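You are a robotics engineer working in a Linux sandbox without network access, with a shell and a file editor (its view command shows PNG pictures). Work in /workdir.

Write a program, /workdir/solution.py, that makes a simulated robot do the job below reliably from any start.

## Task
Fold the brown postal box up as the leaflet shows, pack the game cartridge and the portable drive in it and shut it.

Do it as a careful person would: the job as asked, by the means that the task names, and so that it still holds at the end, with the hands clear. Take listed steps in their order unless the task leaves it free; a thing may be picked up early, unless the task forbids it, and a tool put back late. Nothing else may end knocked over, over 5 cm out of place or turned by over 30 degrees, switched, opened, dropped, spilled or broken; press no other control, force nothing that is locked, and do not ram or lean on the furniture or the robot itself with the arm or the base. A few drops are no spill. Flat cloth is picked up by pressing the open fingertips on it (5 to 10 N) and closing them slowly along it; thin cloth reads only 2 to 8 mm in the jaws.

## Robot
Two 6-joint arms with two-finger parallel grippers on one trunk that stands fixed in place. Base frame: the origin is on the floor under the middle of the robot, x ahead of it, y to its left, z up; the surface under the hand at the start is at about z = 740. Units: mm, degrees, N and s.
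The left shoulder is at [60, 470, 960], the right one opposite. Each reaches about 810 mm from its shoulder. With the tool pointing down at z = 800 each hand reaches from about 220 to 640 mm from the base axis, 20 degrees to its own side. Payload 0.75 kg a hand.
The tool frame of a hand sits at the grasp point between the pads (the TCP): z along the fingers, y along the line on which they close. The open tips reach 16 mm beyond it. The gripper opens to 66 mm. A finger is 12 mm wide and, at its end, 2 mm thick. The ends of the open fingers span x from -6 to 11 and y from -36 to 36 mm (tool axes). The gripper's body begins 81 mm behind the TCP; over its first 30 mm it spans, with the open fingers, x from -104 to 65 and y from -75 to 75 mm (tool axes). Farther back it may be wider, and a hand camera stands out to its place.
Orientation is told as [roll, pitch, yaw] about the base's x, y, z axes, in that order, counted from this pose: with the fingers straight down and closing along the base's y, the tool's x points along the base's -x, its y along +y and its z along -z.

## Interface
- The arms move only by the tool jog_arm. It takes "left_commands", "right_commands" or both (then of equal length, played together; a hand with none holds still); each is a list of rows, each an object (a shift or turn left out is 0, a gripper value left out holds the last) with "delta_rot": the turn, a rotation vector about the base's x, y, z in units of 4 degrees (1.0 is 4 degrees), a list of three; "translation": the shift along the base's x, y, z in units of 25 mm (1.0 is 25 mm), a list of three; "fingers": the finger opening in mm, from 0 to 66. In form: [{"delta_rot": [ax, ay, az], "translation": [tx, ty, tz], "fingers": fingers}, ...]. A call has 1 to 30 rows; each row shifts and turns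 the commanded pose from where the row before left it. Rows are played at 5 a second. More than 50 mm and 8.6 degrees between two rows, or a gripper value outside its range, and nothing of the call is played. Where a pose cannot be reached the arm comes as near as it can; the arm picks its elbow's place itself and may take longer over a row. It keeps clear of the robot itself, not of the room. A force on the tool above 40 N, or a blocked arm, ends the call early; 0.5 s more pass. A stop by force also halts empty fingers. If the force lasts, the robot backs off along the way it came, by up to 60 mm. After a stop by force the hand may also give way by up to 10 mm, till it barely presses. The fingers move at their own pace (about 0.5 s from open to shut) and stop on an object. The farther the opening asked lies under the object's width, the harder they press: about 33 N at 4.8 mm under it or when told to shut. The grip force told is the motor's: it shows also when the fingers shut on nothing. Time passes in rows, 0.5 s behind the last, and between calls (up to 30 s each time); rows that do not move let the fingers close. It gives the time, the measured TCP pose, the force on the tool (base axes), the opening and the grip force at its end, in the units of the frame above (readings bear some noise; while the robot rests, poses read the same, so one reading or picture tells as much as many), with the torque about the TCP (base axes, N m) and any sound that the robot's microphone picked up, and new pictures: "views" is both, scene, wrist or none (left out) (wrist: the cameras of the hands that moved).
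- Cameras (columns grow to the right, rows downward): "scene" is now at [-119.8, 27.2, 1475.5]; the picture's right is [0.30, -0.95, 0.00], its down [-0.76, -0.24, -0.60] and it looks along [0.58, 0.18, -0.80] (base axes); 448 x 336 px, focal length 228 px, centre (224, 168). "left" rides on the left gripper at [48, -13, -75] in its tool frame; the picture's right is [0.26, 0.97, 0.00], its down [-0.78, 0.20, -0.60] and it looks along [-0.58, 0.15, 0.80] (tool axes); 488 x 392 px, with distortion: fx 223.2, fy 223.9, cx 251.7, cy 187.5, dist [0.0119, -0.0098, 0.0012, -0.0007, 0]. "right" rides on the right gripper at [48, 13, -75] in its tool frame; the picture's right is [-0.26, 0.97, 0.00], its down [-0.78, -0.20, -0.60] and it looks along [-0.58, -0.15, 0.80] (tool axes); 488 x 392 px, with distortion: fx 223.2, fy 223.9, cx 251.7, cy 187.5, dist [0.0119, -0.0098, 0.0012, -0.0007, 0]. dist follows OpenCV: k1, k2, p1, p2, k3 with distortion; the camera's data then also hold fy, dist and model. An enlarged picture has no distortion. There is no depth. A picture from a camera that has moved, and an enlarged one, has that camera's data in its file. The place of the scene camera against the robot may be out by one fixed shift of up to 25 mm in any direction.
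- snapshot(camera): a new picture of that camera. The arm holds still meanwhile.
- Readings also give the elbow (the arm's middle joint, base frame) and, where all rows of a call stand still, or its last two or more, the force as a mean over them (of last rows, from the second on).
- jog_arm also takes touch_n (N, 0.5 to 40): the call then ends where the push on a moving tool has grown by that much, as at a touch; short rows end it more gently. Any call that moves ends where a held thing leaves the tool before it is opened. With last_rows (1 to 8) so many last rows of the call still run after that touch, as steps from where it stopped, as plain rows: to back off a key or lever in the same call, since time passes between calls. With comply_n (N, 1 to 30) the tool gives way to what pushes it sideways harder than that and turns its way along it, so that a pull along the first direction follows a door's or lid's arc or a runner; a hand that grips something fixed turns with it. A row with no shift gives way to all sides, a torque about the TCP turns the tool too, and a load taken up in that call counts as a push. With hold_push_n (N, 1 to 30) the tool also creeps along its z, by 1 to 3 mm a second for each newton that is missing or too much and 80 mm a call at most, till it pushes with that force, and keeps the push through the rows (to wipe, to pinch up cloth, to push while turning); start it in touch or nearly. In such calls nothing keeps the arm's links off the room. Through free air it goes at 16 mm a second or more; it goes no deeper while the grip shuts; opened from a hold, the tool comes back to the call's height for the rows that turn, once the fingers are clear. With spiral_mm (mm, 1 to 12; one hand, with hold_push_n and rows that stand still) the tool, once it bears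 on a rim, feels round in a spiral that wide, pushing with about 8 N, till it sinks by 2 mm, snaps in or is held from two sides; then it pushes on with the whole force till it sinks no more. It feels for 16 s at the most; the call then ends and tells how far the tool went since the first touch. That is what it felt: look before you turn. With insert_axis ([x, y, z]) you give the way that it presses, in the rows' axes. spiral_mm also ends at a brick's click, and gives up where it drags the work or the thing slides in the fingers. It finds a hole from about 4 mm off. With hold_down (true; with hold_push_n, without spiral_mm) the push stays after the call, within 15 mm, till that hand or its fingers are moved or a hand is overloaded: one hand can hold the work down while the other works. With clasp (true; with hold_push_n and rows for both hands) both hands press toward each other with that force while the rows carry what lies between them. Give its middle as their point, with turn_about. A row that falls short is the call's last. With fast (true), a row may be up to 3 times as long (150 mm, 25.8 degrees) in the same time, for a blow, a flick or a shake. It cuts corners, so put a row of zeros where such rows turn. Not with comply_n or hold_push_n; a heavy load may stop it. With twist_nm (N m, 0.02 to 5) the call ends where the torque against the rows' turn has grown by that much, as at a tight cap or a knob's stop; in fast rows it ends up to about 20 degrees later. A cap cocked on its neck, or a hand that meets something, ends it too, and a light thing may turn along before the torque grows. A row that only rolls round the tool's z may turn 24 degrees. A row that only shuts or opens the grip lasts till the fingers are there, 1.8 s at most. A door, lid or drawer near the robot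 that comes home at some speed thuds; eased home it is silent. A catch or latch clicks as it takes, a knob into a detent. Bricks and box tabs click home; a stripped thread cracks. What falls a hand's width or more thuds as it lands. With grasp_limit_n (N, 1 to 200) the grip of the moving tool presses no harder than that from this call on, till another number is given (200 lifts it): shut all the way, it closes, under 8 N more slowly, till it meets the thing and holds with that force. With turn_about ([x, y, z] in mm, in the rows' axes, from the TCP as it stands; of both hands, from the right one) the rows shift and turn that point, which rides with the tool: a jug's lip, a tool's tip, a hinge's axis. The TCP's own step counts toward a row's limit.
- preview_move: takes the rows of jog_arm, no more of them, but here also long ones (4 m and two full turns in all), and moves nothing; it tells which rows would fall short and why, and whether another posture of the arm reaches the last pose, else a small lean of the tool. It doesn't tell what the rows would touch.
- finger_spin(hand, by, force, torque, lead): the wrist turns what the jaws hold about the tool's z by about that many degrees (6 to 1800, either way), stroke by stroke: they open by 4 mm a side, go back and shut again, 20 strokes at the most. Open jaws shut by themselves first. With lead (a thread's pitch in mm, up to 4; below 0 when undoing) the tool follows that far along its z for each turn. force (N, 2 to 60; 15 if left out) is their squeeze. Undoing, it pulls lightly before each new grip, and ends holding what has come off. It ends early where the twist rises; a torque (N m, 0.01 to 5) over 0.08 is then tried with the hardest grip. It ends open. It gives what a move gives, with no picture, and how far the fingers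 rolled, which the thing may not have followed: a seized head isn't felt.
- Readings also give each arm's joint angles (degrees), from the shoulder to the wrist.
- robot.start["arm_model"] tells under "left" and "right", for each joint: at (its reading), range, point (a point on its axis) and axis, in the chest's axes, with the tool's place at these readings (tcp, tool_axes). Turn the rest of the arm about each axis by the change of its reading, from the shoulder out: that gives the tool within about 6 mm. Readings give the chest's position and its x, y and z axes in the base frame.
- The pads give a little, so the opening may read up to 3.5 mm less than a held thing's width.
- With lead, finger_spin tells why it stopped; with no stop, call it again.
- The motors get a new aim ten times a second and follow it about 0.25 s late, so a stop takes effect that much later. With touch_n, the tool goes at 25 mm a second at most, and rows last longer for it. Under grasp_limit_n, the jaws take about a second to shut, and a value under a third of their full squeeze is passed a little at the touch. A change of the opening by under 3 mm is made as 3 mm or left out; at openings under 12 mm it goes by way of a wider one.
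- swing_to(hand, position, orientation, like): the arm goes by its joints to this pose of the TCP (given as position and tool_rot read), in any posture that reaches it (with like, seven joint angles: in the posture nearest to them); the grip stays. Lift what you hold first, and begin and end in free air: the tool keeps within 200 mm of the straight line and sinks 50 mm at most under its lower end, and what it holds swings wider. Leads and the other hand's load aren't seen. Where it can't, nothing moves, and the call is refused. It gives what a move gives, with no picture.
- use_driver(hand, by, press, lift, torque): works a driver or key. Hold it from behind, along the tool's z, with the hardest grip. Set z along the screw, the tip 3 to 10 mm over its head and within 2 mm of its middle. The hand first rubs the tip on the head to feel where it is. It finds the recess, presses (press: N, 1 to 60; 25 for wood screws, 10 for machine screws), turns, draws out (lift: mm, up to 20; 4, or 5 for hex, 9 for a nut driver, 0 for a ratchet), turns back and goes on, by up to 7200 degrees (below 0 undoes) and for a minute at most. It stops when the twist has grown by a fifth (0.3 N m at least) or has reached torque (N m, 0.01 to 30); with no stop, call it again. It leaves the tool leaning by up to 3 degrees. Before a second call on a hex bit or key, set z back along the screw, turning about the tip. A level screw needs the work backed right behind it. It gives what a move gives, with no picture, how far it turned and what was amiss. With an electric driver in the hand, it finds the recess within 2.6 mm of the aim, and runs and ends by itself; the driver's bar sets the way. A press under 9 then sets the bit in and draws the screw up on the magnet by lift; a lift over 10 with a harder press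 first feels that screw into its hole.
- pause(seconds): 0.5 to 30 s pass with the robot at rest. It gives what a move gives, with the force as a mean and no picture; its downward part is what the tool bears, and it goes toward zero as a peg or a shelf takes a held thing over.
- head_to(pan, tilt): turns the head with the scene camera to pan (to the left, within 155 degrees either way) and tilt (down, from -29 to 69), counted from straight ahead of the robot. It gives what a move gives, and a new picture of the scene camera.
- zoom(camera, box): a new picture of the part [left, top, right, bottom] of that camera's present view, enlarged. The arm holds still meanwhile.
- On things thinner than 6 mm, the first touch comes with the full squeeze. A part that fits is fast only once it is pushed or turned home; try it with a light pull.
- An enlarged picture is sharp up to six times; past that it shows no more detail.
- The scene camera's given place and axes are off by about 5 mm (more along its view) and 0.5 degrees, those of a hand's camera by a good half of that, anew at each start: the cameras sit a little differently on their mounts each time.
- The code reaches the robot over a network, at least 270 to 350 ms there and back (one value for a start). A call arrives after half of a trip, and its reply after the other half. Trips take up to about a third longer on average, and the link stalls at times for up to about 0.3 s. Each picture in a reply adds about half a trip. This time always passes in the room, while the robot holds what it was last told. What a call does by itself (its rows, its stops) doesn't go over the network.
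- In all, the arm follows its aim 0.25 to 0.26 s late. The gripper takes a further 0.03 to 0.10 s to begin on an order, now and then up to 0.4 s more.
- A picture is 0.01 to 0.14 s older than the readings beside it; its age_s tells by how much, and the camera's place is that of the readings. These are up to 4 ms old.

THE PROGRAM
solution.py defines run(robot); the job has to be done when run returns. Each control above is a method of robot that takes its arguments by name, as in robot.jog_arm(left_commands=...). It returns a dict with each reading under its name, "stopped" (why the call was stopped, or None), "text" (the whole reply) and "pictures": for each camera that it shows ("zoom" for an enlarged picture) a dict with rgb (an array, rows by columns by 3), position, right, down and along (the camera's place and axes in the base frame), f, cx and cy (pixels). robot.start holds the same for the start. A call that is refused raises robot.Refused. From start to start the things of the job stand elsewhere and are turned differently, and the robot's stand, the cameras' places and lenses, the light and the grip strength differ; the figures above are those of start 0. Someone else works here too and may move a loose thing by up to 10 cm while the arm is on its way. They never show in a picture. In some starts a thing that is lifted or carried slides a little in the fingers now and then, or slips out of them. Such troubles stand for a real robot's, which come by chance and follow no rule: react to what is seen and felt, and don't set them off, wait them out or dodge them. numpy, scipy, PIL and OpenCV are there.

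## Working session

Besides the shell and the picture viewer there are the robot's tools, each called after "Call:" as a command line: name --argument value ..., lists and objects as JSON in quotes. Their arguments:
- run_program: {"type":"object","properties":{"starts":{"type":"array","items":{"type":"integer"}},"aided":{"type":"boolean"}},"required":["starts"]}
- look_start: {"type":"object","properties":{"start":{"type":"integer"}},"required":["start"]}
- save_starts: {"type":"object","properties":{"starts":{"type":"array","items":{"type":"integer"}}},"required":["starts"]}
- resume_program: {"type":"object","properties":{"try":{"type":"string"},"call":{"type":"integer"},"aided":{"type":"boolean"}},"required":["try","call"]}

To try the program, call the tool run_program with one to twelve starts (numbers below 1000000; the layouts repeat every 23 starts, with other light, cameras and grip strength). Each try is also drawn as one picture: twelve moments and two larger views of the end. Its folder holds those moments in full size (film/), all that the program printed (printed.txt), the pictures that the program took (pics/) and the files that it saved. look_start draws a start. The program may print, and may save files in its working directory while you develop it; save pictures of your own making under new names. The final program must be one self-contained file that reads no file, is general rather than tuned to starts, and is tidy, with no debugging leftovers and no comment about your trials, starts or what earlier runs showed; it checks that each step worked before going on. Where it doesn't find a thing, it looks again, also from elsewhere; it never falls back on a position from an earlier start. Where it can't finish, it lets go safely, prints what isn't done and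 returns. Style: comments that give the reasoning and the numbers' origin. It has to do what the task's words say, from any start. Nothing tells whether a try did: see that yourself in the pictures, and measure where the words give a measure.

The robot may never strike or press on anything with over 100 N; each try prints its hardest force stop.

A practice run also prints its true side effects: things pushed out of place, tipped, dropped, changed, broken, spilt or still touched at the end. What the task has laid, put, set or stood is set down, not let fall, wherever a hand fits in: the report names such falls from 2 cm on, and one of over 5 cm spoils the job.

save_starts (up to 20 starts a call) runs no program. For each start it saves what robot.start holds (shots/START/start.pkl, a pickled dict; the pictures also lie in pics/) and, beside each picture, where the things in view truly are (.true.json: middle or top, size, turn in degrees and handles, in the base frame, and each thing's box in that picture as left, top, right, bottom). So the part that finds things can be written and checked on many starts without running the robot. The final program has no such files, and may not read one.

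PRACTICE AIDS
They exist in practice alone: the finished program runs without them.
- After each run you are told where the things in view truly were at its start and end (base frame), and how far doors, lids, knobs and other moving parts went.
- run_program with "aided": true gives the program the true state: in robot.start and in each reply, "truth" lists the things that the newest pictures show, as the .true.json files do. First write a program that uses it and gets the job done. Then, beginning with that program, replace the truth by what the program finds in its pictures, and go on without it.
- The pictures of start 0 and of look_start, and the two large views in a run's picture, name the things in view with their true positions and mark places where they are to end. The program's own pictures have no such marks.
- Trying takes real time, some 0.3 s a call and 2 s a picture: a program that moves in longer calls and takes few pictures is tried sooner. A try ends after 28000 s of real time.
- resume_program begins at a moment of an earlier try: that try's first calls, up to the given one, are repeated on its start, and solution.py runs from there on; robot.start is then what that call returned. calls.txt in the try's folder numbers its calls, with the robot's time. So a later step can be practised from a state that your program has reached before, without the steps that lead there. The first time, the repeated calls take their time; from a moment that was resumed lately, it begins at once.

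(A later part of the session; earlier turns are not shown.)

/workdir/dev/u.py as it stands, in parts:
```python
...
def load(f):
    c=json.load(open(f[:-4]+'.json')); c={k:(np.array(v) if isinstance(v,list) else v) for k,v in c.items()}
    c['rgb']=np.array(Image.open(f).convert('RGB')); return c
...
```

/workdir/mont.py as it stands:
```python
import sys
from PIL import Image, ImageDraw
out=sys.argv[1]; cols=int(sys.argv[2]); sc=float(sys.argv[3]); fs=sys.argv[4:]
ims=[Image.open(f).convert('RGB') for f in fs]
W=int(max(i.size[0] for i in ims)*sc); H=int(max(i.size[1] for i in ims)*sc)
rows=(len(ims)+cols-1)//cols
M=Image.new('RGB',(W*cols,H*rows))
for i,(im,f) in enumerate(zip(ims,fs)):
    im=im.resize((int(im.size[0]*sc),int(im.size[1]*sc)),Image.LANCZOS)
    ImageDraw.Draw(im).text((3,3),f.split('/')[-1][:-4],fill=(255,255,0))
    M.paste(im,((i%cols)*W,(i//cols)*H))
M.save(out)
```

```bash
cd /workdir; grep -v "TEXT\|cal left" runs/067_start19/log.txt | cut -c1-190 | tail -n +63 | head -14; for s in 2 14; do echo == $s; sed -n '/CHECKPOINT sides/,/CHECKPOINT ears/p' runs/067_start$s/log.txt | cut -c1-200; done; for s in 3 18; do echo == $s; tail -n 7 runs/067_start$s/log.txt | cut -c1-330; done; grep -h "RES side" runs/067_start*/log.txt | cut -c1-80 | sort -k3 | awk '{print $3,$5,$7,$8,$10,$12}' | column -c 200; grep -H "RES first" runs/067_start*/log.txt | cut -c10-
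python3 - <<'E'
import json,glob
for s in range(23):
    T=json.load(open(glob.glob(f'/workdir/shots/{s}/pics/*scene.true.json')[0]))
    T=T['things'] if isinstance(T,dict) else T
    d={t['name']:t for t in T}
    print(s,[(n[:4],[int(x) for x in d[n]['centre'][:2]],int(d[n]['yaw'])) for n in ('brown postal box','game cartridge','portable drive') if n in d])
E
```

```text
[141] see ear 164 0.89 [415.6 321.3] -27.4 | T (415,321,741,-27,t0) back ear+=-13.5 side+=88.4 back ear-=88.5 front ear+=-13.3 side-=78.8 front ear-=86.1 
[149] see eared 133 0.71 [536.3 232.2] 64.2 | T (535,232,742,64,t0) back ear+=14.4 side+=88.9 back ear-=88.5 front ear+=-13.3 side-=78.8 front ear-=85.9 
[149] HALT out of reach
== 2
[91] CHECKPOINT sides 91
[96] see ear 111 0.95 [417.6 316.5] -28.9 | T (417,317,742,-29,t0) front ear-=-25.2 side-=89.2 back ear-=-25.2 front ear+=-10.9 side+=87.2 back ear+=-11.1 
[104] see eared 179 0.99 [389.1 373.8] 6.1 | T (389,375,742,6,t0) front ear-=57.9 side-=88.5 front ear+=-10.9 side+=87.1 back ear-=-25.2 back ear+=-11.1 
[108] see ear 42 0.75 [388.6 374.9] 6.0 | T (389,375,742,6,t0) back ear-=-25.2 side-=88.5 front ear-=57.9 back ear+=-11.1 side+=87.1 
[116] see eared 186 0.95 [278.7 321.9] -63.2 | T (279,321,742,-63,t0) back ear-=39.4 side-=88.5 back ear+=-11.1 front ear-=57.9 side+=87.0 
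[120] see ear 181 0.88 [280.1 321.5] -63.1 | T (279,321,742,-63,t0) back ear+=-11.1 side+=87.0 back ear-=39.4 front ear+=-10.9 side-=88.5 front ear-=57.9 
[128] see eared 180 0.84 [274.2 310.7] -56.2 | T (274,311,741,-56,t0) back ear+=85.6 side+=83.6 back ear-=39.5 front ear+=-10.9 side-=90.6 front ear-=58.8 
[132] see ear 363 0.62 [274.2 310. ] -56.0 | T (274,311,741,-56,t0) front ear+=-10.9 side+=83.6 back ear+=85.6 front ear-=58.8 side-=90.6 back ear-=39.5 
[140] see eared 175 0.61 [275.3 307.2] -56.0 | T (275,307,742,-56,t0) front ear+=90.4 side+=83.7 back ear+=85.6 front ear-=58.8 side-=90.5 back ear-=39.5 
[140] drag side+ -1 1 15
[144] see wall 182 0.93 [275.  306.5] -56.0 | T (275,307,742,-56,t0) side+=83.7 back ear+=85.6 front ear+=90.4 front ear-=58.8 side-=90.5 back ear-=39.5 
[150] see dragged 167 0.93 [421.3 311.2] -28.9 | T (421,311,741,-29,t0) side+=88.1 back ear+=85.6 front ear+=90.3 front ear-=58.8 side-=90.4 back ear-=39.6 
[150] CHECKPOINT ears 150
== 14
[99] CHECKPOINT sides 99
[104] see ear 90 1.00 [417.8 317.3] -29.0 | T (417,317,741,-29,t0) front ear-=-26.3 side-=89.7 back ear-=-26.3 front ear+=-12.2 side+=86.7 back ear+=-12.2 
[112] see eared 164 0.99 [390.1 373.7] 6.3 | T (390,374,742,6,t0) front ear-=56.8 side-=89.0 front ear+=-12.2 side+=86.6 back ear-=-26.3 back ear+=-12.2 
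[116] see ear 43 0.80 [390.8 373.8] 6.1 | T (390,374,742,6,t0) back ear-=-26.3 side-=89.0 front ear-=56.8 back ear+=-12.2 side+=86.6 
[124] see eared 144 0.99 [272.2 323.7] -69.3 | T (272,323,742,-69,t0) back ear-=33.4 side-=88.3 front ear-=61.4 back ear+=-12.2 side+=86.6 
[128] see ear 181 0.67 [272.5 323.8] -69.2 | T (272,323,742,-69,t0) back ear+=-12.2 side+=86.6 back ear-=33.4 front ear+=-12.2 side-=88.3 front ear-=61.4 
[136] see eared 146 0.84 [266.7 318.4] -65.0 | T (267,318,742,-65,t0) back ear+=88.3 side+=83.2 back ear-=33.4 front ear+=-12.2 side-=91.1 front ear-=66.0 
[140] see ear 320 0.49 [266.4 318.6] -65.0 | T (267,318,742,-65,t0) front ear+=-12.2 side+=83.2 back ear+=88.3 front ear-=66.0 side-=91.0 back ear-=33.4 
[148] see eared 136 0.37 [270.9 314.9] -68.0 | T (271,314,741,-68,t0) front ear+=88.6 side+=82.2 back ear+=88.3 front ear-=65.9 side-=90.7 back ear-=33.5 
[148] drag side+ -1 1 15
[152] see wall 203 0.88 [271.3 313.8] -67.8 | T (271,314,741,-68,t0) side+=82.2 back ear+=88.3 front ear+=88.6 front ear-=65.9 side-=90.7 back ear-=33.5 
[158] see dragged 200 0.89 [423.8 315.1] -29.2 | T (423,317,742,-29,t0) side+=87.9 back ear+=88.3 front ear+=88.5 front ear-=65.9 side-=90.5 back ear-=33.6 
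[158] CHECKPOINT ears 158
== 3
[330] see back 122 0.02 [423.6 237.3] -2.9 | T (423,238,742,-3,t0) top=88.4 front=89.4 side+=89.1 side-=89.6 back ear-=89.9 back ear+=81.6 wing+=89.7 wing-=92.5 flap=96.9 
[333]   held 8.30
[334]   tipped 8.50 [-7.2 -1.3  6.2] (429,303,807,-3,t81) front=90.5 top=89.3 side+=89.2 side-=89.6 back=79.5 back ear+=88.8 back ear-=89.9 wing+=89.7 wing-=92.5 flap=96.8 
[338] see backed 120 0.57 [424.9 237. ] -3.0 | T (424,238,741,-3,t0) top=86.5 inner=92.6 front=89.4 side+=89.2 side-=89.6 back ear+=88.9 back ear-=89.8 back=36.5 wing-=92.5 flap=96.8 
[338] CHECKPOINT back 338
[343] TEXT left hand out of reach, approached as far as the arm can: row 1 (row 1: the arm would meet the robot's body; short by 11.0 mm and 1.0 degrees) ['stopped', 'text', 'time', 'left hand out of reach, approached as far as the arm can', "left joints allow a turn about the tool's z of", 'head pan, tilt', 'truth', 'pictures']
[344] HALT left hand out of reach, approached as far as the arm can: row 1 (row 1: the arm would meet the robot's body; short by 11.0 mm and 1.0 degrees)
== 18
[314] see back 127 0.41 [420.2 252.1] -3.9 | T (420,253,742,-4,t0) top=83.6 inner=95.5 front=89.4 side+=89.0 side-=90.2 back ear+=90.3 back ear-=84.9 wing+=90.0 wing-=91.7 flap=93.1 
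[317]   held 8.60
[318]   tipped 8.80 [-6.6 -1.5  6.8] (428,316,806,-4,t81) inner=96.1 front=90.5 top=84.5 side+=89.0 side-=90.1 back=79.6 back ear+=90.2 back ear-=89.0 wing+=89.9 wing-=91.7 flap=93.0 
[322] see backed 123 0.68 [422.9 252.1] -3.7 | T (422,253,741,-4,t0) top=83.3 inner=95.7 front=89.4 side-=90.1 side+=89.0 back ear-=89.0 back ear+=90.2 back=37.2 wing-=91.7 flap=92.9 
[322] CHECKPOINT back 322
[325] TEXT left hand out of reach, approached as far as the arm can: row 1 (row 1: the arm can't take that pose from this posture; short by 9.0 mm and 0.0 degrees) ['stopped', 'text', 'time', 'left hand out of reach, approached as far as the arm can', "left joints allow a turn about the tool's z of", 'head pan, tilt', 'truth', '
[326] HALT left hand out of reach, approached as far as the arm can: row 1 (row 1: the arm can't take that pose from this posture; short by 9.0 mm and 0.0 degrees)
start0/log.txt:[9] RES first side- [(-1, 178), (-65, 2)]
start12/log.txt:[9] RES first side- [(12, 96), (12, 60)]
start14/log.txt:[9] RES first side- [(-3, 123), (-9, 39)]
start17/log.txt:[9] RES first side- [(12, 82), (12, 75)]
start18/log.txt:[9] RES first side+ [(12, 97), (11, 59)]
start19/log.txt:[9] RES first side- [(12, 83), (12, 71)]
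start2/log.txt:[9] RES first side- [(12, 121), (-7, 41)]
start22/log.txt:[9] RES first side- [(-2, 158), (-45, 14)]
start3/log.txt:[9] RES first side- [(12, 83), (-9, 65)]
start6/log.txt:[9] RES first side- [(12, 130), (-13, 35)]
0 [('brow', [408, 292], -29), ('game', [351, 13], 175), ('port', [458, 53], 136)]
1 [('brow', [311, 251], -19), ('game', [539, 64], 69), ('port', [443, 56], -99)]
2 [('brow', [459, 327], 29), ('game', [341, 6], -138), ('port', [514, 60], -163)]
3 [('brow', [317, 311], -112), ('game', [259, 74], 177), ('port', [527, 50], -81)]
4 [('brow', [434, 273], -91), ('game', [367, 1], -152), ('port', [508, 20], 12)]
5 [('brow', [363, 370], -36), ('game', [419, -35], 15), ('port', [436, 91], 24)]
6 [('brow', [483, 377], -54), ('game', [324, -25], 44), ('port', [462, 58], -158)]
7 [('brow', [360, 288], -62), ('game', [339, -12], 168), ('port', [506, 93], -80)]
8 [('brow', [362, 318], -62), ('game', [253, 44], -129), ('port', [388, 60], -163)]
9 [('brow', [366, 327], -30), ('game', [306, 44], -159), ('port', [467, 59], -46)]
10 [('brow', [335, 294], -73), ('game', [313, 51], -139), ('port', [517, 55], -139)]
11 [('brow', [363, 320], -76), ('game', [282, 25], -53), ('port', [486, 33], 46)]
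12 [('brow', [417, 341], -91), ('game', [430, 151], -78), ('port', [462, 18], -158)]
13 [('brow', [458, 323], 7), ('game', [312, 24], 101), ('port', [453, 4], -144)]
14 [('brow', [392, 243], 12), ('game', [302, 2], -68), ('port', [439, 8], -21)]
15 [('brow', [349, 244], -87), ('game', [360, 19], -142), ('port', [549, 74], 50)]
16 [('brow', [317, 251], -84), ('game', [335, 34], -109), ('port', [608, 94], 127)]
17 [('brow', [460, 299], 63), ('game', [328, -26], -15), ('port', [541, 34], -21)]
18 [('brow', [433, 377], -124), ('game', [283, 152], 83), ('port', [442, -8], -50)]
19 [('brow', [385, 303], -111), ('game', [275, 36], -45), ('port', [410, 66], -61)]
20 [('brow', [403, 299], 0), ('game', [425, 71], 82), ('port', [379, -37], 175)]
21 [('brow', [425, 278], -80), ('game', [392, 24], 74), ('port', [517, 81], 142)]
22 [('brow', [329, 251], -56), ('game', [317, 19], -128), ('port', [590, 85], 107)]bash: column: command not found
```

```bash
cd /workdir; python3 mont.py /tmp/m.png 4 0.9 runs/067_start12/v087_folded.png runs/067_start12/v097_folded.png runs/067_start22/v015_above.png runs/067_start19/v141_ear.png shots/5/pics/000_scene.png shots/12/pics/000_scene.png shots/18/pics/000_scene.png shots/22/pics/000_scene.png; ls runs/067_start19 | grep ear
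```

```text
s117_ear.pkl
s125_eared.pkl
s129_ear.pkl
s137_eared.pkl
s141_ear.pkl
s149_eared.pkl
v117_ear.png
v125_eared.png
v129_ear.png
v137_eared.png
v141_ear.png
v149_eared.png
```

View /tmp/m.png

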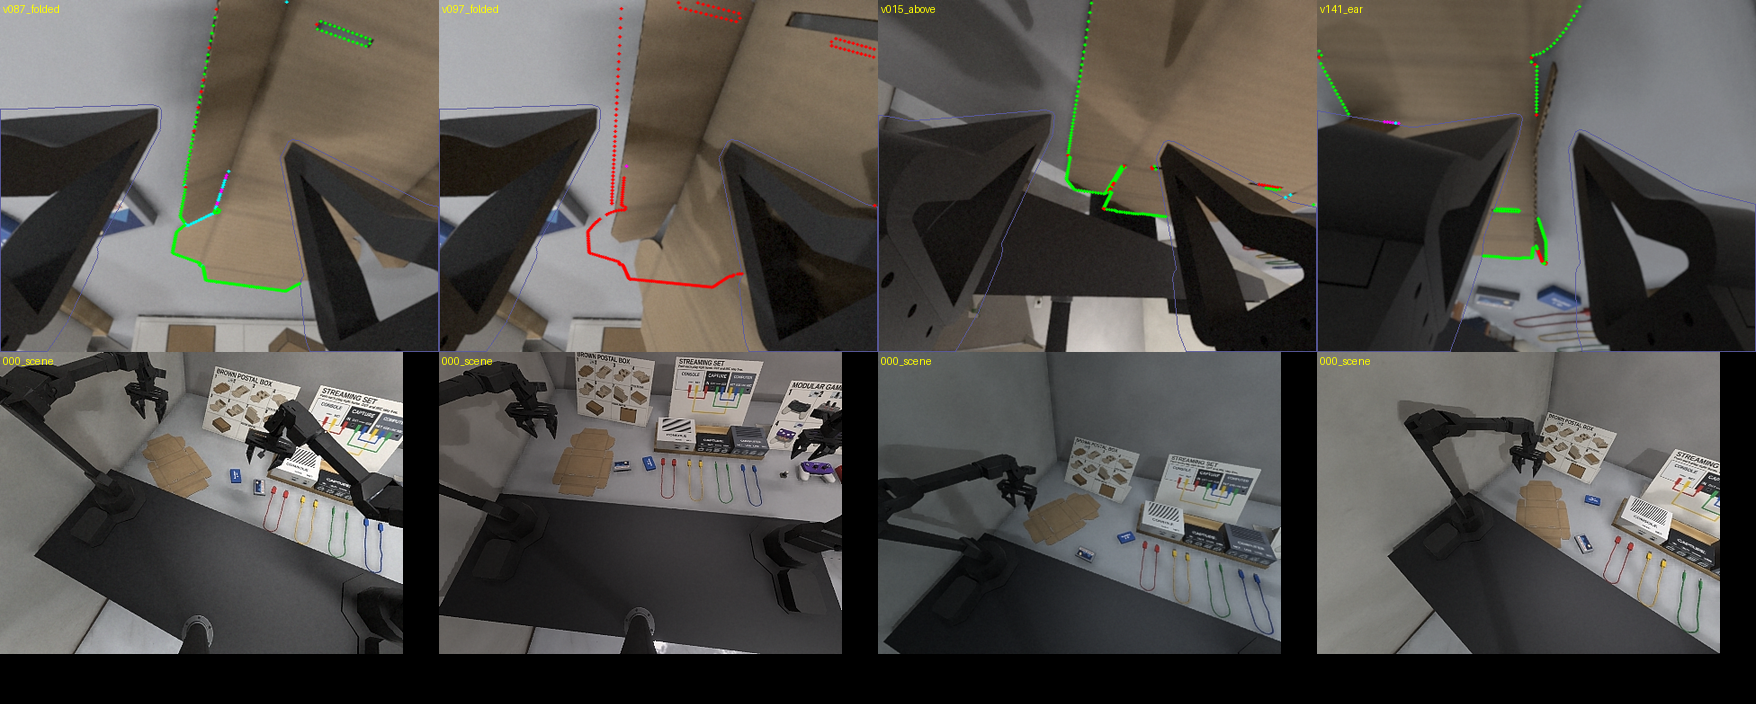

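```bash
cd /workdir; for s in 0 2 3 6 12 14 17 18 19; do echo -n "$s: "; grep -h "RES side" runs/067_start$s/log.txt | awk '{printf "%s t%s %s %s %s | ", $3,$7,$8,$10,$12}'; echo; grep -h "see ear " runs/067_start$s/log.txt | head -1 | cut -d'|' -f2; grep -h "see eared" runs/067_start$s/log.txt | tail -1 | cut -d'|' -f2;  grep -h "see pressed" runs/067_start$s/log.txt | tail -1 | cut -d'|' -f2; done; cat runs/067_start2/calls.txt | sed -n '96,105p'; tail -8 runs/067_start0/log.txt | cut -c1-150; grep -A4 "item " runs/067_start{0,2,14,17}/log.txt | grep -v see | cut -c10-150
```

```text
0: side+ t0 HELD 55.0>45.1/11.2 20.5 | 
 T (417,317,742,-29,t0) front ear-=-13.3 side-=87.6 back ear-=-13.4 front ear+=-15.5 side+=88.2 back ear+=-15.5 
 T (414,304,742,-26,t0) front ear+=89.9 side+=84.3 front ear-=88.0 back ear+=86.0 side-=85.1 back ear-=87.9 
 T (411,379,742,0,t0) top=89.2 inner=89.9 front=89.4 side+=89.4 side-=89.2 back ear+=86.0 back ear-=89.2 
2: side- t0 HELD 53.9>45.5/11.9 21.3 | side+ t0 HELD 49.3>43.5/12.5 20.9 | 
 T (417,317,742,-29,t0) front ear-=-25.2 side-=89.2 back ear-=-25.2 front ear+=-10.9 side+=87.2 back ear+=-11.1 
 T (275,307,742,-56,t0) front ear+=90.4 side+=83.7 back ear+=85.6 front ear-=58.8 side-=90.5 back ear-=39.5 
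 T (411,380,742,0,t0) top=89.4 inner=89.8 front=89.4 front ear-=89.6 side+=89.2 side-=90.0 back ear+=85.6 
3: side- t0 HELD 55.3>45.1/12.3 20.4 | side+ t0 HELD 47.7>44.7/11.9 21.2 | 
 T (419,316,742,-29,t0) front ear-=-20.2 side-=88.5 back ear-=-20.2 side+=87.3 back ear+=-12.0 
 T (421,294,741,-21,t0) front ear+=89.6 side+=83.6 front ear-=88.2 back ear+=81.6 side-=82.0 back ear-=88.7 
 T (407,380,742,0,t0) top=88.5 inner=90.7 front=89.4 side+=89.1 side-=89.8 back ear-=89.9 back ear+=81.6 
6: side- t0 HELD 51.8>45.0/13.4 20.7 | side+ t0 HELD 52.9>44.3/14.3 21.3 | 
 T (417,317,741,-29,t0) front ear-=-11.5 side-=87.0 back ear-=-11.4 front ear+=-22.2 side+=89.0 back ear+=-22.2 
 T (411,302,741,-27,t0) front ear+=90.8 side+=84.8 back ear+=86.0 front ear-=88.4 side-=83.2 back ear-=87.0 
 T (411,379,742,0,t0) top=89.7 inner=89.5 front=89.4 side+=89.7 side-=89.2 back ear+=89.9 back ear-=87.0 
12: side- t0 HELD 52.3>45.1/12.0 20.4 | side+ t0 LOST 53.4>0.0/1.2 0.1 | side+ t0 LOST 53.3>0.0/16.7 0.2 | side+ t0 HELD 53.8>45.3/10.4 21.0 | 
 T (359,221,884,154,t64) side+=86.8 back ear+=-9.6 front ear+=-7.0 back=6.2 top=-18.7 side-=87.3 inner=-5.5 back ear-=-11.8 front ear-=-12.7 
14: side- t-22 HELD 57.9>44.7/14.4 21.4 | side+ t0 HELD 54.0>43.5/13.5 20.8 | 
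 T (417,317,741,-29,t0) front ear-=-26.3 side-=89.7 back ear-=-26.3 front ear+=-12.2 side+=86.7 back ear+=-12.2 
 T (271,314,741,-68,t0) front ear+=88.6 side+=82.2 back ear+=88.3 front ear-=65.9 side-=90.7 back ear-=33.5 
 T (409,379,742,0,t0) top=86.8 inner=92.3 front=89.4 front ear-=89.6 side+=89.1 side-=90.0 back ear+=88.2 
17: side- t0 HELD 55.6>47.6/10.8 19.4 | side+ t0 HELD 51.2>45.0/11.9 19.3 | 
 T (419,319,742,-29,t0) front ear-=-7.6 side-=86.0 back ear-=-7.9 side+=83.0 
 T (409,305,742,-27,t0) front ear+=90.6 side+=78.4 back ear+=88.3 front ear-=88.3 side-=82.2 back ear-=87.9 
 T (412,379,742,0,t0) top=85.4 inner=93.7 front=89.4 side+=89.0 side-=89.0 back ear+=91.4 back ear-=87.9 
18: side+ t0 HELD 57.0>44.7/11.3 20.6 | side- t0 HELD 49.3>40.3/11.1 20.1 | 
 T (416,318,741,-30,t0) front ear-=-13.5 side-=88.2 back ear-=-13.5 front ear+=-10.1 side+=86.2 back ear+=-10.2 
 T (401,312,742,-23,t0) front ear+=90.4 side+=81.4 back ear+=85.2 front ear-=84.0 side-=86.7 back ear-=85.0 
 T (412,380,742,0,t0) top=83.6 inner=95.5 front=89.4 side+=88.9 side-=90.4 back ear+=90.4 back ear-=85.0 
19: side- t0 HELD 49.1>44.1/13.3 20.4 | side+ t0 LOST 49.4>10.7/0.0 1.9 | side+ t0 LOST 53.5>0.0/25.9 2.0 | side+ t0 HELD 50.2>44.7/10.1 20.7 | 
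 T (418,317,742,-29,t0) front ear-=-4.4 side-=85.2 back ear-=-4.2 front ear+=-13.3 side+=88.5 back ear+=-13.6 
 T (535,232,742,64,t0) back ear+=14.4 side+=88.9 back ear-=88.5 front ear+=-13.3 side-=78.8 front ear-=85.9 
96 200.4 s snapshot
97 202.5 s jog_arm
98 203.9 s jog_arm
99 205.3 s jog_arm
100 211.3 s jog_arm
101 219.1 s pause
102 221.7 s jog_arm
103 224.0 s jog_arm
104 224.3 s snapshot
105 229.6 s jog_arm
[408]    shut [ 1.4  1.8 -0.2] [-5.6  5.   3.5] (406,250,741,-5,t0) flap=98.4 lid=70.2 inner=91.0 wing-=92.3 side-=89.2 
[409]    shut [ 1.9  2.5 -0.2] [-5.8  5.8  2.5] (406,248,741,-5,t0) flap=98.3 lid=80.0 inner=91.0 wing-=92.3 side-=89.2 
[410]    shut [3.1 3.2 7.8] [-7.6  8.3 17.7] (407,247,741,-4,t0) flap=98.2 lid=85.0 inner=91.0 wing-=92.3 side-=89.2 
[411]    down [405.1 209.7 798.9] [ 2.2  0.9 25.7] (407,247,741,-4,t0) flap=98.4 lid=85.0 inner=91.0 wing-=92.3 side-=89.2 
[413] RES lid (407,246,741,-4,t0) flap=98.3 top=88.1 inner=91.0 front=89.4 lid=49.4 wing-=92.3 side-=89.2 side+=89.2 back ear-=88.9 back ear+=89.0 bac
[414] see shut 220 0.72 [408.2 246.5] -4.2 | T (407,246,741,-4,t0) flap=98.3 top=88.1 inner=91.0 front=89.4 lid=49.4 wing-=92.3 side-=89.2 side+=89.2 
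[414] CHECKPOINT shut 414
[416] END (407,246,741,-4,t0) flap=98.3 top=88.1 inner=91.0 front=89.4 lid=49.4 wing-=92.3 side-=89.2 side+=89.2 back ear-=88.9 back ear+=89.0 back=50
start0/log.txt:[360] item game cartridge (351.0, 13.0, 175.0) (351.0, 13.0, 175.0)
start0/log.txt-[363] gripped 53.10 22.70 3.46
start0/log.txt-[365] carried 53.10
start0/log.txt:[375] item portable drive (458.0, 53.0, 136.0) (458.0, 53.0, 136.0)
start0/log.txt-[378] gripped 49.30 22.90 2.64
start0/log.txt-[380] carried 49.30
start0/log.txt-[385] CHECKPOINT packed 385

start2/log.txt:[348] item game cartridge (341.0, 6.0, -138.0) (341.0, 6.0, -138.0)
start2/log.txt-[351] gripped 53.10 20.80 6.62
start2/log.txt-[353] carried 53.10
start2/log.txt:[369] item portable drive (np.float64(464.4745299669265), np.float64(104.72564474352448), -163.0) (463.0, 104.0, -163.0)
start2/log.txt-[372] gripped 49.30 20.60 3.77
start2/log.txt-[374] carried 49.30
start2/log.txt-[379] CHECKPOINT packed 379

start17/log.txt:[331] item game cartridge (328.0, -26.0, -15.0) (328.0, -26.0, -15.0)
start17/log.txt-[334] gripped 53.30 22.50 0.71
start17/log.txt-[336] carried 53.30
start17/log.txt:[352] item portable drive (np.float64(463.7987246336114), np.float64(103.97870282691356), -21.0) (465.0, 105.0, -20.0)
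start17/log.txt-[355] gripped 49.10 22.60 4.77
start17/log.txt-[357] carried 49.10
start17/log.txt-[362] CHECKPOINT packed 362
```

```bash
cd /workdir && wc -l dev/*.py && cat dev/vis.py
```

```text
    41 dev/base.py
   147 dev/ctl.py
    13 dev/dbg.py
   104 dev/devtools.py
    24 dev/e1.py
    20 dev/e2.py
    22 dev/e3.py
   366 dev/fold.py
    97 dev/fold_045.py
   150 dev/fold_049.py
   262 dev/fold_050.py
   284 dev/fold_052.py
   335 dev/fold_062.py
   349 dev/fold_067.py
   366 dev/fold_078.py
    70 dev/fold_old.py
    32 dev/kin.py
    27 dev/p1.py
    22 dev/p2.py
    40 dev/p3.py
    27 dev/p4.py
    41 dev/p5.py
    46 dev/p6.py
    13 dev/p7.py
    29 dev/u.py
   242 dev/vis.py
  3169 total
import numpy as np, cv2
from scipy.spatial.transform import Rotation as Rot
from scipy.ndimage import gaussian_filter1d

TABLE=740.0
HALF_T=1.5
def mirror(pts): return [(-x,y) for x,y in reversed(pts)]
def symmetric(pts): return list(pts)+mirror(pts)
SIDE=[(86.5,-60.7),(134.6,-60.7),(134.6,60.7),(86.5,60.7)]
FRONT_EAR=[(89.7,-60.7),(89.7,-119.2),(122.6,-119.2),(132.6,-99.0),(132.6,-60.7)]
BACK_EAR=[(132.5,60.7),(132.5,97.0),(122.5,117.0),(89.1,117.0),(89.1,60.7)]
WING=[(82.1,117.8),(90.0,120.0),(97.9,125.4),(105.8,134.2),(113.7,146.4),(121.7,162.6),(121.7,208.4),(82.1,223.5)]
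# name: parent, a point on the crease, its direction, outline (anticlockwise)
PANELS={
 'base':(None,(0,0),(1,0),symmetric([(86.5,-64),(86.5,64)])),
 'side-':('base',(-86.5,0),(0,1),mirror(SIDE)),
 'side+':('base',(86.5,0),(0,-1),SIDE),
 'front ear-':('side-',(0,-60.7),(-1,0),mirror(FRONT_EAR)),
 'front ear+':('side+',(0,-60.7),(-1,0),FRONT_EAR),
 'back ear-':('side-',(0,60.7),(1,0),mirror(BACK_EAR)),
 'back ear+':('side+',(0,60.7),(1,0),BACK_EAR),
 'front':('base',(0,-64),(-1,0),symmetric([(87.7,-112.1),(87.7,-64)])),
 'top':('front',(0,-112.1),(-1,0),symmetric([(83.8,-119.1),(83.8,-112.1)])),
 'inner':('top',(0,-119.1),(-1,0),symmetric([(29.7,-163.4),(31.8,-166.3),(63.1,-166.3),(65.2,-163.4),(81.1,-163.4),(83.8,-119.1)])),
 'back':('base',(0,64),(1,0),symmetric([(86.3,64),(86.3,112.1)])),
 'lid':('back',(0,112.1),(1,0),symmetric([(82.1,112.1),(82.1,230.2)])),
 'wing-':('lid',(-82.1,0),(0,1),mirror(WING)),
 'wing+':('lid',(82.1,0),(0,-1),WING),
 'flap':('lid',(0,230.2),(1,0),symmetric([(77.2,230.2),(65.3,269.4)])),
}
SLOT=[(29.4,-57.9),(29.4,-54.0),(65.4,-54.0),(65.4,-57.9)]
NAMES=list(PANELS); IDX={n:i for i,n in enumerate(NAMES)}
PARENT=[IDX.get(PANELS[n][0],-1) for n in NAMES]
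PIVOT=np.array([(*PANELS[n][1],0) for n in NAMES],float)
AXIS=np.array([(*PANELS[n][2],0) for n in NAMES],float)
def _moved_by():
    m=np.zeros((len(NAMES),len(NAMES)),bool)
    for k in range(1,len(NAMES)):
        m[k]=m[PARENT[k]]; m[k,k]=True
    return m
MOVED_BY=_moved_by()
RES=4; X0,Y0=-150,-180
def _raster():
    lab=np.full((470*RES,300*RES),255,np.uint8)
    def fill(poly,v): cv2.fillPoly(lab,[np.round((np.array(poly)-(X0,Y0))*RES*8-4).astype(np.int32)],v,shift=3)
    for k,n in enumerate(NAMES): fill(PANELS[n][3],k)
    fill(SLOT,255); fill(mirror(SLOT),255)
    return lab
LABEL=_raster()
GAP=[cv2.distanceTransform((LABEL!=k).astype(np.uint8),cv2.DIST_L2,3)[::2,::2]/RES for k in range(len(NAMES))]
def lookup(img,xy,res):
    i=((xy[...,1]-Y0)*res).astype(int).clip(0,img.shape[0]-1); j=((xy[...,0]-X0)*res).astype(int).clip(0,img.shape[1]-1)
    return img[i,j]
def _samples(step=3.0):
    out=[]
    polys=[(k,PANELS[n][3]) for k,n in enumerate(NAMES)]+[(0,SLOT),(0,mirror(SLOT))]
    e=0
    for k,poly in polys:
        for a,b in zip(poly,poly[1:]+poly[:1]):
            a,b=np.array(a,float),np.array(b,float); L=np.linalg.norm(b-a); t=(b-a)/L; n=np.array([t[1],-t[0]])
            cnt=max(1,int(round(L/step)))
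            for s in (np.arange(cnt)+.5)/cnt:
                p=a+s*(b-a); nb=lookup(LABEL,p+0.7*n,RES)
                out.append((k,-1 if nb==255 else nb,*p,0,*t,0,*n,0,e))
            e+=1
    o=np.array(out,float)
    return o[:,0].astype(int),o[:,1].astype(int),o[:,2:5],o[:,5:8],o[:,8:11],o[:,11].astype(int)
S_PANEL,S_NEXT,S_POINT,S_TANGENT,S_OUT,S_EDGE=_samples()

def rotv(v): return Rot.from_rotvec(v,degrees=True).as_matrix()
def unit(v): return np.asarray(v,float)/np.linalg.norm(v,axis=-1,keepdims=True)

class Box:
    def __init__(s,x,y,yaw):
        s.p=np.array([x,y,TABLE+HALF_T]); s.R=rotv([0,0,yaw]); s.q=np.zeros(len(NAMES))
    def copy(s):
        b=Box(0,0,0); b.p,b.R,b.q=s.p.copy(),s.R.copy(),s.q.copy(); return b
    def __getitem__(s,n): return s.q[IDX[n]]
    def __setitem__(s,n,v): s.q[IDX[n]]=v
    @property
    def yaw(s): return np.degrees(np.arctan2(s.R[1,0],s.R[0,0]))
    def frames(s):
        Rs=np.empty((len(NAMES),3,3)); ps=np.empty((len(NAMES),3)); Rs[0],ps[0]=s.R,s.p
        turns=rotv(AXIS*s.q[:,None])
        for k in range(1,len(NAMES)):
            j=PARENT[k]; Rs[k]=Rs[j]@turns[k]; ps[k]=ps[j]+(Rs[j]-Rs[k])@PIVOT[k]
        return Rs,ps
    def at(s,name,pt):
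        Rs,ps=s.frames(); k=IDX[name]; return np.asarray(pt,float)@Rs[k].T+ps[k]

class View:
    def __init__(s,pic):
        s.rgb=np.asarray(pic['rgb'],np.float32); s.p=np.array(pic['position'],float)
        u,_,vt=np.linalg.svd(np.c_[pic['right'],pic['down'],pic['along']]); s.R=u@vt
        s.f=np.array([pic['f'],pic.get('fy',pic['f'])]); s.c=np.array([pic['cx'],pic['cy']]); s.dist=np.array(pic.get('dist',np.zeros(5)),float)
        s.size=np.array(s.rgb.shape[1::-1]); s.hidden=np.zeros(s.rgb.shape[:2],np.uint8)
        s.grey=s.rgb.mean(-1)
        r,b=s.rgb[...,0],s.rgb[...,2]; ratio=(r+1)/(b+1); plain=(s.grey>70)&(ratio<1.25)&(ratio>0.8)
        s.cast=np.median(ratio[plain]) if plain.sum()>500 else 1.0
        s.brown=r-s.cast*b
    def depth(s,P): return (P-s.p)@s.R[:,2]
    def project(s,P):
        d=(np.asarray(P,float)-s.p)@s.R; z=np.maximum(d[...,2],1e-3); x,y=(d[...,0]/z).clip(-50,50),(d[...,1]/z).clip(-50,50)
        k1,k2,p1,p2,_=s.dist; r2=np.minimum(x*x+y*y,2.5); g=1+k1*r2+k2*r2*r2
        return np.stack([x*g+2*p1*x*y+p2*(r2+2*x*x),y*g+p1*(r2+2*y*y)+2*p2*x*y],-1)*s.f+s.c
    def rays(s,uv):
        K=np.array([[s.f[0],0,s.c[0]],[0,s.f[1],s.c[1]],[0,0,1]])
        xy=cv2.undistortPoints(np.asarray(uv,float).reshape(-1,1,2),K,s.dist)[:,0]
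        return np.c_[xy,np.ones(len(xy))]@s.R.T
    def on_plane(s,uv,z):
        d=s.rays(uv); return s.p+d*((z-s.p[2])/d[:,2])[:,None]
    def sample(s,img,uv,mode=cv2.INTER_LINEAR):
        uv=(np.asarray(uv)-0.5).astype(np.float32)
        if uv.ndim==2: return cv2.remap(img,uv[:,None,0],uv[:,None,1],mode,borderMode=cv2.BORDER_REPLICATE)[:,0]
        return cv2.remap(img,uv[...,0],uv[...,1],mode,borderMode=cv2.BORDER_REPLICATE)
    def open_at(s,uv,rim=2):
        inside=((uv>rim)&(uv<s.size-rim)).all(-1)
        return inside&(s.sample(s.hidden,uv.clip(0,s.size),cv2.INTER_NEAREST)==0)
    def hide(s,pts,grow=3):
        pts=pts[s.depth(pts)>3]
        if len(pts)<3: return
        hull=cv2.convexHull(s.project(pts).clip(-4000,4000).astype(np.int32))
        cv2.fillConvexPoly(s.hidden,hull,1); cv2.polylines(s.hidden,[hull],True,1,2*grow+1)
    def gradient(s,P,n):
        """How far an image point moves along n for a shift of P."""
        d=(P-s.p)@s.R; z=d[:,2]; m=n*s.f
        return np.c_[m[:,0]/z,m[:,1]/z,-(m[:,0]*d[:,0]+m[:,1]*d[:,1])/z**2]@s.R.T

def finger_points(side,opening):
    rows=[(16,-1.5,8,0,2.8),(-20,-14,16.2,3.1,15.5),(-38,-20,22,4.7,22),(-52,-28,31,6,26),(-64,-26,29,7,26),(-85,-18,22,7,26)]
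    return np.array([(x,side*(opening/2+y),z) for z,x0,x1,y0,y1 in rows for x in (x0,x1) for y in (y0,y1)],float)
def hide_fingers(view,p,R,opening,grow=3):
    for side in (-1,1):
        f=finger_points(side,opening)@R.T+p
        view.hide(f[:12],grow); view.hide(f[8:],grow+6)

def cast(view,Rs,ps,P,own):
    """For rays through P: is another panel in front of it, is one behind it."""
    front=np.zeros(len(P),bool); behind=np.zeros(len(P),bool); L=np.linalg.norm(P-view.p,axis=1)
    for k in range(len(NAMES)):
        o=Rs[k].T@(view.p-ps[k]); d=(P-view.p)@Rs[k]; dz=np.where(abs(d[:,2])<1e-6,1e-6,d[:,2])
        for z in (HALF_T,-HALF_T):
            t=((z-o[2])/dz).clip(-1,20); gap=lookup(GAP[k],o[:2]+t[:,None]*d[:,:2],RES/2)
            hit=(gap<0.5)&(t>0)&(own!=k)
            front|=hit&((t-1)*L<-2.0); behind|=hit&((t-1)*L>=-2.0)&(z*o[2]>0)
    return front,behind

def edges(view,box,use=None):
    Rs,ps=box.frames(); R=Rs[S_PANEL]
    eye=np.einsum('kji,kj->ki',Rs,view.p-ps); face=np.sign(eye[:,2]); sf=face[S_PANEL]
    local=S_POINT+np.outer(sf*HALF_T,[0,0,1])
    sight=unit(eye[S_PANEL]-local)
    crease=S_NEXT>=0; turned=crease&(face[S_NEXT]!=sf)
    # at a crease the outline is the rounded back of the fold
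    T=S_TANGENT; side=unit(np.cross(T,sight)+1e-9); side*=np.sign((side*S_OUT).sum(1))[:,None]
    local=np.where(turned[:,None],S_POINT+HALF_T*side,local)
    P=np.einsum('nij,nj->ni',R,local)+ps[S_PANEL]; Tw=np.einsum('nij,nj->ni',R,T); Ow=np.einsum('nij,nj->ni',R,side)
    uv=view.project(P); ok=(view.depth(P)>15)&(abs(sight[:,2])>0.1)&(~crease|turned&(sf<0))
    if use is not None: ok&=use[S_PANEL]
    ok&=view.open_at(uv)
    i=np.flatnonzero(ok)
    front,behind=cast(view,Rs,ps,P[i]+1.0*Ow[i],S_PANEL[i])
    front|=cast(view,Rs,ps,P[i]-1.5*Ow[i],S_PANEL[i])[0]
    i,behind=i[~front],behind[~front]
    t=view.project(P[i]+0.5*Tw[i])-uv[i]; n=unit(np.c_[t[:,1],-t[:,0]]+1e-9)
    n*=np.sign(((view.project(P[i]+0.5*Ow[i])-uv[i])*n).sum(1))[:,None]
    cut_seen=((sight[i]*S_OUT[i]).sum(1)>0.15)&~crease[i]
    return dict(i=i,local=local[i],P=P[i],uv=uv[i],n=n,faint=behind&~cut_seen,weight=(np.linalg.norm(t,axis=1)*6/4).clip(0.1,1))

def find_edges(view,e,radius,keep=3):
    s=np.arange(-radius-3,radius+3.1,0.5); X=e['uv'][:,None]+s[None,:,None]*e['n'][:,None]
    c=view.sample(view.brown,X); g=view.sample(view.grey,X)
    inner=np.roll(gaussian_filter1d(c,3,axis=1),5,axis=1); inner_g=np.roll(gaussian_filter1d(g,3,axis=1),5,axis=1)
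    is_card=(inner/(inner_g+5)-0.12).clip(0,0.1)*10
    fall=-gaussian_filter1d(c,2,axis=1,order=1)*5/(np.maximum(inner,0)+6)
    step=abs(gaussian_filter1d(g,2,axis=1,order=1))*5/(inner_g+15)*3
    score=np.where(e['faint'][:,None],step,fall)*is_card
    a,b,d=score[:,:-2],score[:,1:-1],score[:,2:]
    peak=(b>a)&(b>=d)&(b>0.2)&(abs(s[1:-1])<=radius)&view.open_at(X[:,1:-1])
    where=s[1:-1]+0.25*(a-d)/np.minimum(a-2*b+d,-1e-6)
    value=np.where(peak,np.minimum(b,0.6)/0.6,0)
    best=np.argsort(-value*(1-0.5*abs(where)/radius),axis=1)[:,:keep]
    return np.take_along_axis(where,best,1),np.take_along_axis(value,best,1)

def jacobian(view,box,e,frames):
    Rs,ps=frames; k=S_PANEL[e['i']]; P=np.einsum('nij,nj->ni',Rs[k],e['local'])+ps[k]
    g=view.gradient(P,e['n']); rad=np.pi/180
    axes=np.einsum('kij,kj->ki',Rs,AXIS); pivots=np.einsum('kij,kj->ki',Rs,PIVOT)+ps
    Jq=(np.cross(axes[None],P[:,None]-pivots[None])*g[:,None]).sum(-1)*MOVED_BY[k]*rad
    Jbox=np.c_[g,np.cross(P-box.p,g)*rad]
    Jcam=-np.c_[g,np.cross(P-view.anchor,g)*rad]
    return P,np.c_[Jbox,Jq],Jcam

def fit(views,box,box_sd,q_sd,cam_sd,radii=(20,10,5,3),use=None):
    """views share one camera correction (shift, turn about views[0].anchor)."""
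    box=box.copy(); nq=len(NAMES); sd=np.r_[box_sd,q_sd,cam_sd].clip(1e-3,None); x=np.zeros(len(sd)); H=np.diag(1/sd**2)
    for radius in radii:
        found=[]
        for v in views:
            e=edges(v,box,use)
            if len(e['i']): found.append((v,e,*find_edges(v,e,radius)))
        if not found: return box,dict(n=0,good=0,share=0,sd=sd,x=x,found=[])
        for width in radius*np.array([0.7,0.55,0.42,0.33,0.25,0.2]):
            H=np.diag(1/sd**2); g=-x/sd**2; frames=box.frames(); res=[]
            for v,e,where,value in found:
                P,Jb,Jc=jacobian(v,box,e,frames); J=np.c_[Jb,Jc]
                r=where-((v.project(P)-e['uv'])*e['n']).sum(1)[:,None]
                like=value/(1+(r/width)**2)**2; tot=like.sum(1)
                rr=(like*r).sum(1)/(tot+1e-9); w=np.minimum(tot,1)*e['weight']/(2.5*width)**2
                H+=J.T@(J*w[:,None]); g+=J.T@(w*rr); res.append(((abs(r)<1.5)&(value>0)).any(1))
            dx=np.linalg.solve(H,g); x+=dx
            box.p+=dx[:3]; box.R=rotv(dx[3:6])@box.R; box.q+=dx[6:6+nq]
            turn=rotv(dx[-3:])
            for v in views:
                v.p=v.anchor+dx[-6:-3]+turn@(v.p-v.anchor); v.R=turn@v.R; v.anchor=v.anchor+dx[-6:-3]
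    good=np.concatenate(res); clear=np.concatenate([~f[1]['faint'] for f in found]); panel=np.concatenate([S_PANEL[f[1]['i']] for f in found])
    return box,dict(n=len(good),good=good.sum(),share=good[clear].mean() if clear.any() else 0,sd=np.sqrt(np.diag(np.linalg.inv(H))),x=x,found=found,
                    per_panel=(np.bincount(panel,good,nq),np.bincount(panel,minlength=nq)))

MOUNT_AT=np.array([48.2,12.77,-74.5])
def nominal_mount(hand):
    sg=-1 if hand=='left' else 1
    along=unit([-0.5768,-0.1527*sg,0.8025]); right=np.array([-0.2558*sg,0.9667,0]); right=unit(right-along*(right@along))
    return MOUNT_AT*[1,sg,1],np.c_[right,np.cross(along,right),along]
def calibrate_mount(hand,pic,opening):
    v=View(pic); v.p,v.R=nominal_mount(hand); P=[];T=[];I=[]
    for side in (-1,1):
        at=lambda x,y,z:np.array([x,side*(opening/2+y),z])
        near,far,outer=at(8,-0.12,16),at(-1.53,-0.12,16),at(8,2.7,16)
        for a,b,ts in ((near,far,np.linspace(.2,.8,7)),(far,at(-23.89,5.73,-50),np.linspace(.04,.85,24)),(outer,at(16.17,15.51,-20),np.linspace(.04,.8,20))):
            P+=[a+t*(b-a) for t in ts]; T+=[unit(b-a)]*len(ts); I+=[at(2,8,-5)]*len(ts)
    P,T,I=np.array(P),np.array(T),np.array(I); sd=np.array([2.5,2.5,2.5,.3,.3,.3]); x=np.zeros(6)
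    for radius in (22,14,8,4,2.5,2):
        uv=v.project(P); t=v.project(P+T)-uv; n=unit(np.c_[t[:,1],-t[:,0]]); n*=np.sign(((uv-v.project(I))*n).sum(1))[:,None]
        s=np.arange(-radius-3,radius+3.1,0.5); prof=v.sample(v.grey,uv[:,None]+s[None,:,None]*n[:,None])
        d=gaussian_filter1d(prof,1.6,axis=1,order=1)*(abs(s)<=radius+0.5); k=d.argmax(1).clip(1,len(s)-2); i=np.arange(len(k))
        a,b,c=d[i,k-1],d[i,k],d[i,k+1]; off=s[k]+0.25*(a-c)/np.minimum(a-2*b+c,-1e-6); ok=(b>3)&(abs(off)<radius)
        for _ in range(5):
            r=off-((v.project(P)-uv)*n).sum(1); g=v.gradient(P,n); J=-np.c_[g,np.cross(P-v.p,g)*np.pi/180]
            w=ok/(1+(r/max(0.5,radius/4))**2)/0.25
            dx=np.linalg.solve(J.T@(J*w[:,None])+np.diag(1/sd**2),J.T@(w*r)-x/sd**2); x+=dx; v.p=v.p+dx[:3]; v.R=rotv(dx[3:])@v.R
    return v.p,v.R,(ok&(abs(r)<0.7)).mean(),x
```

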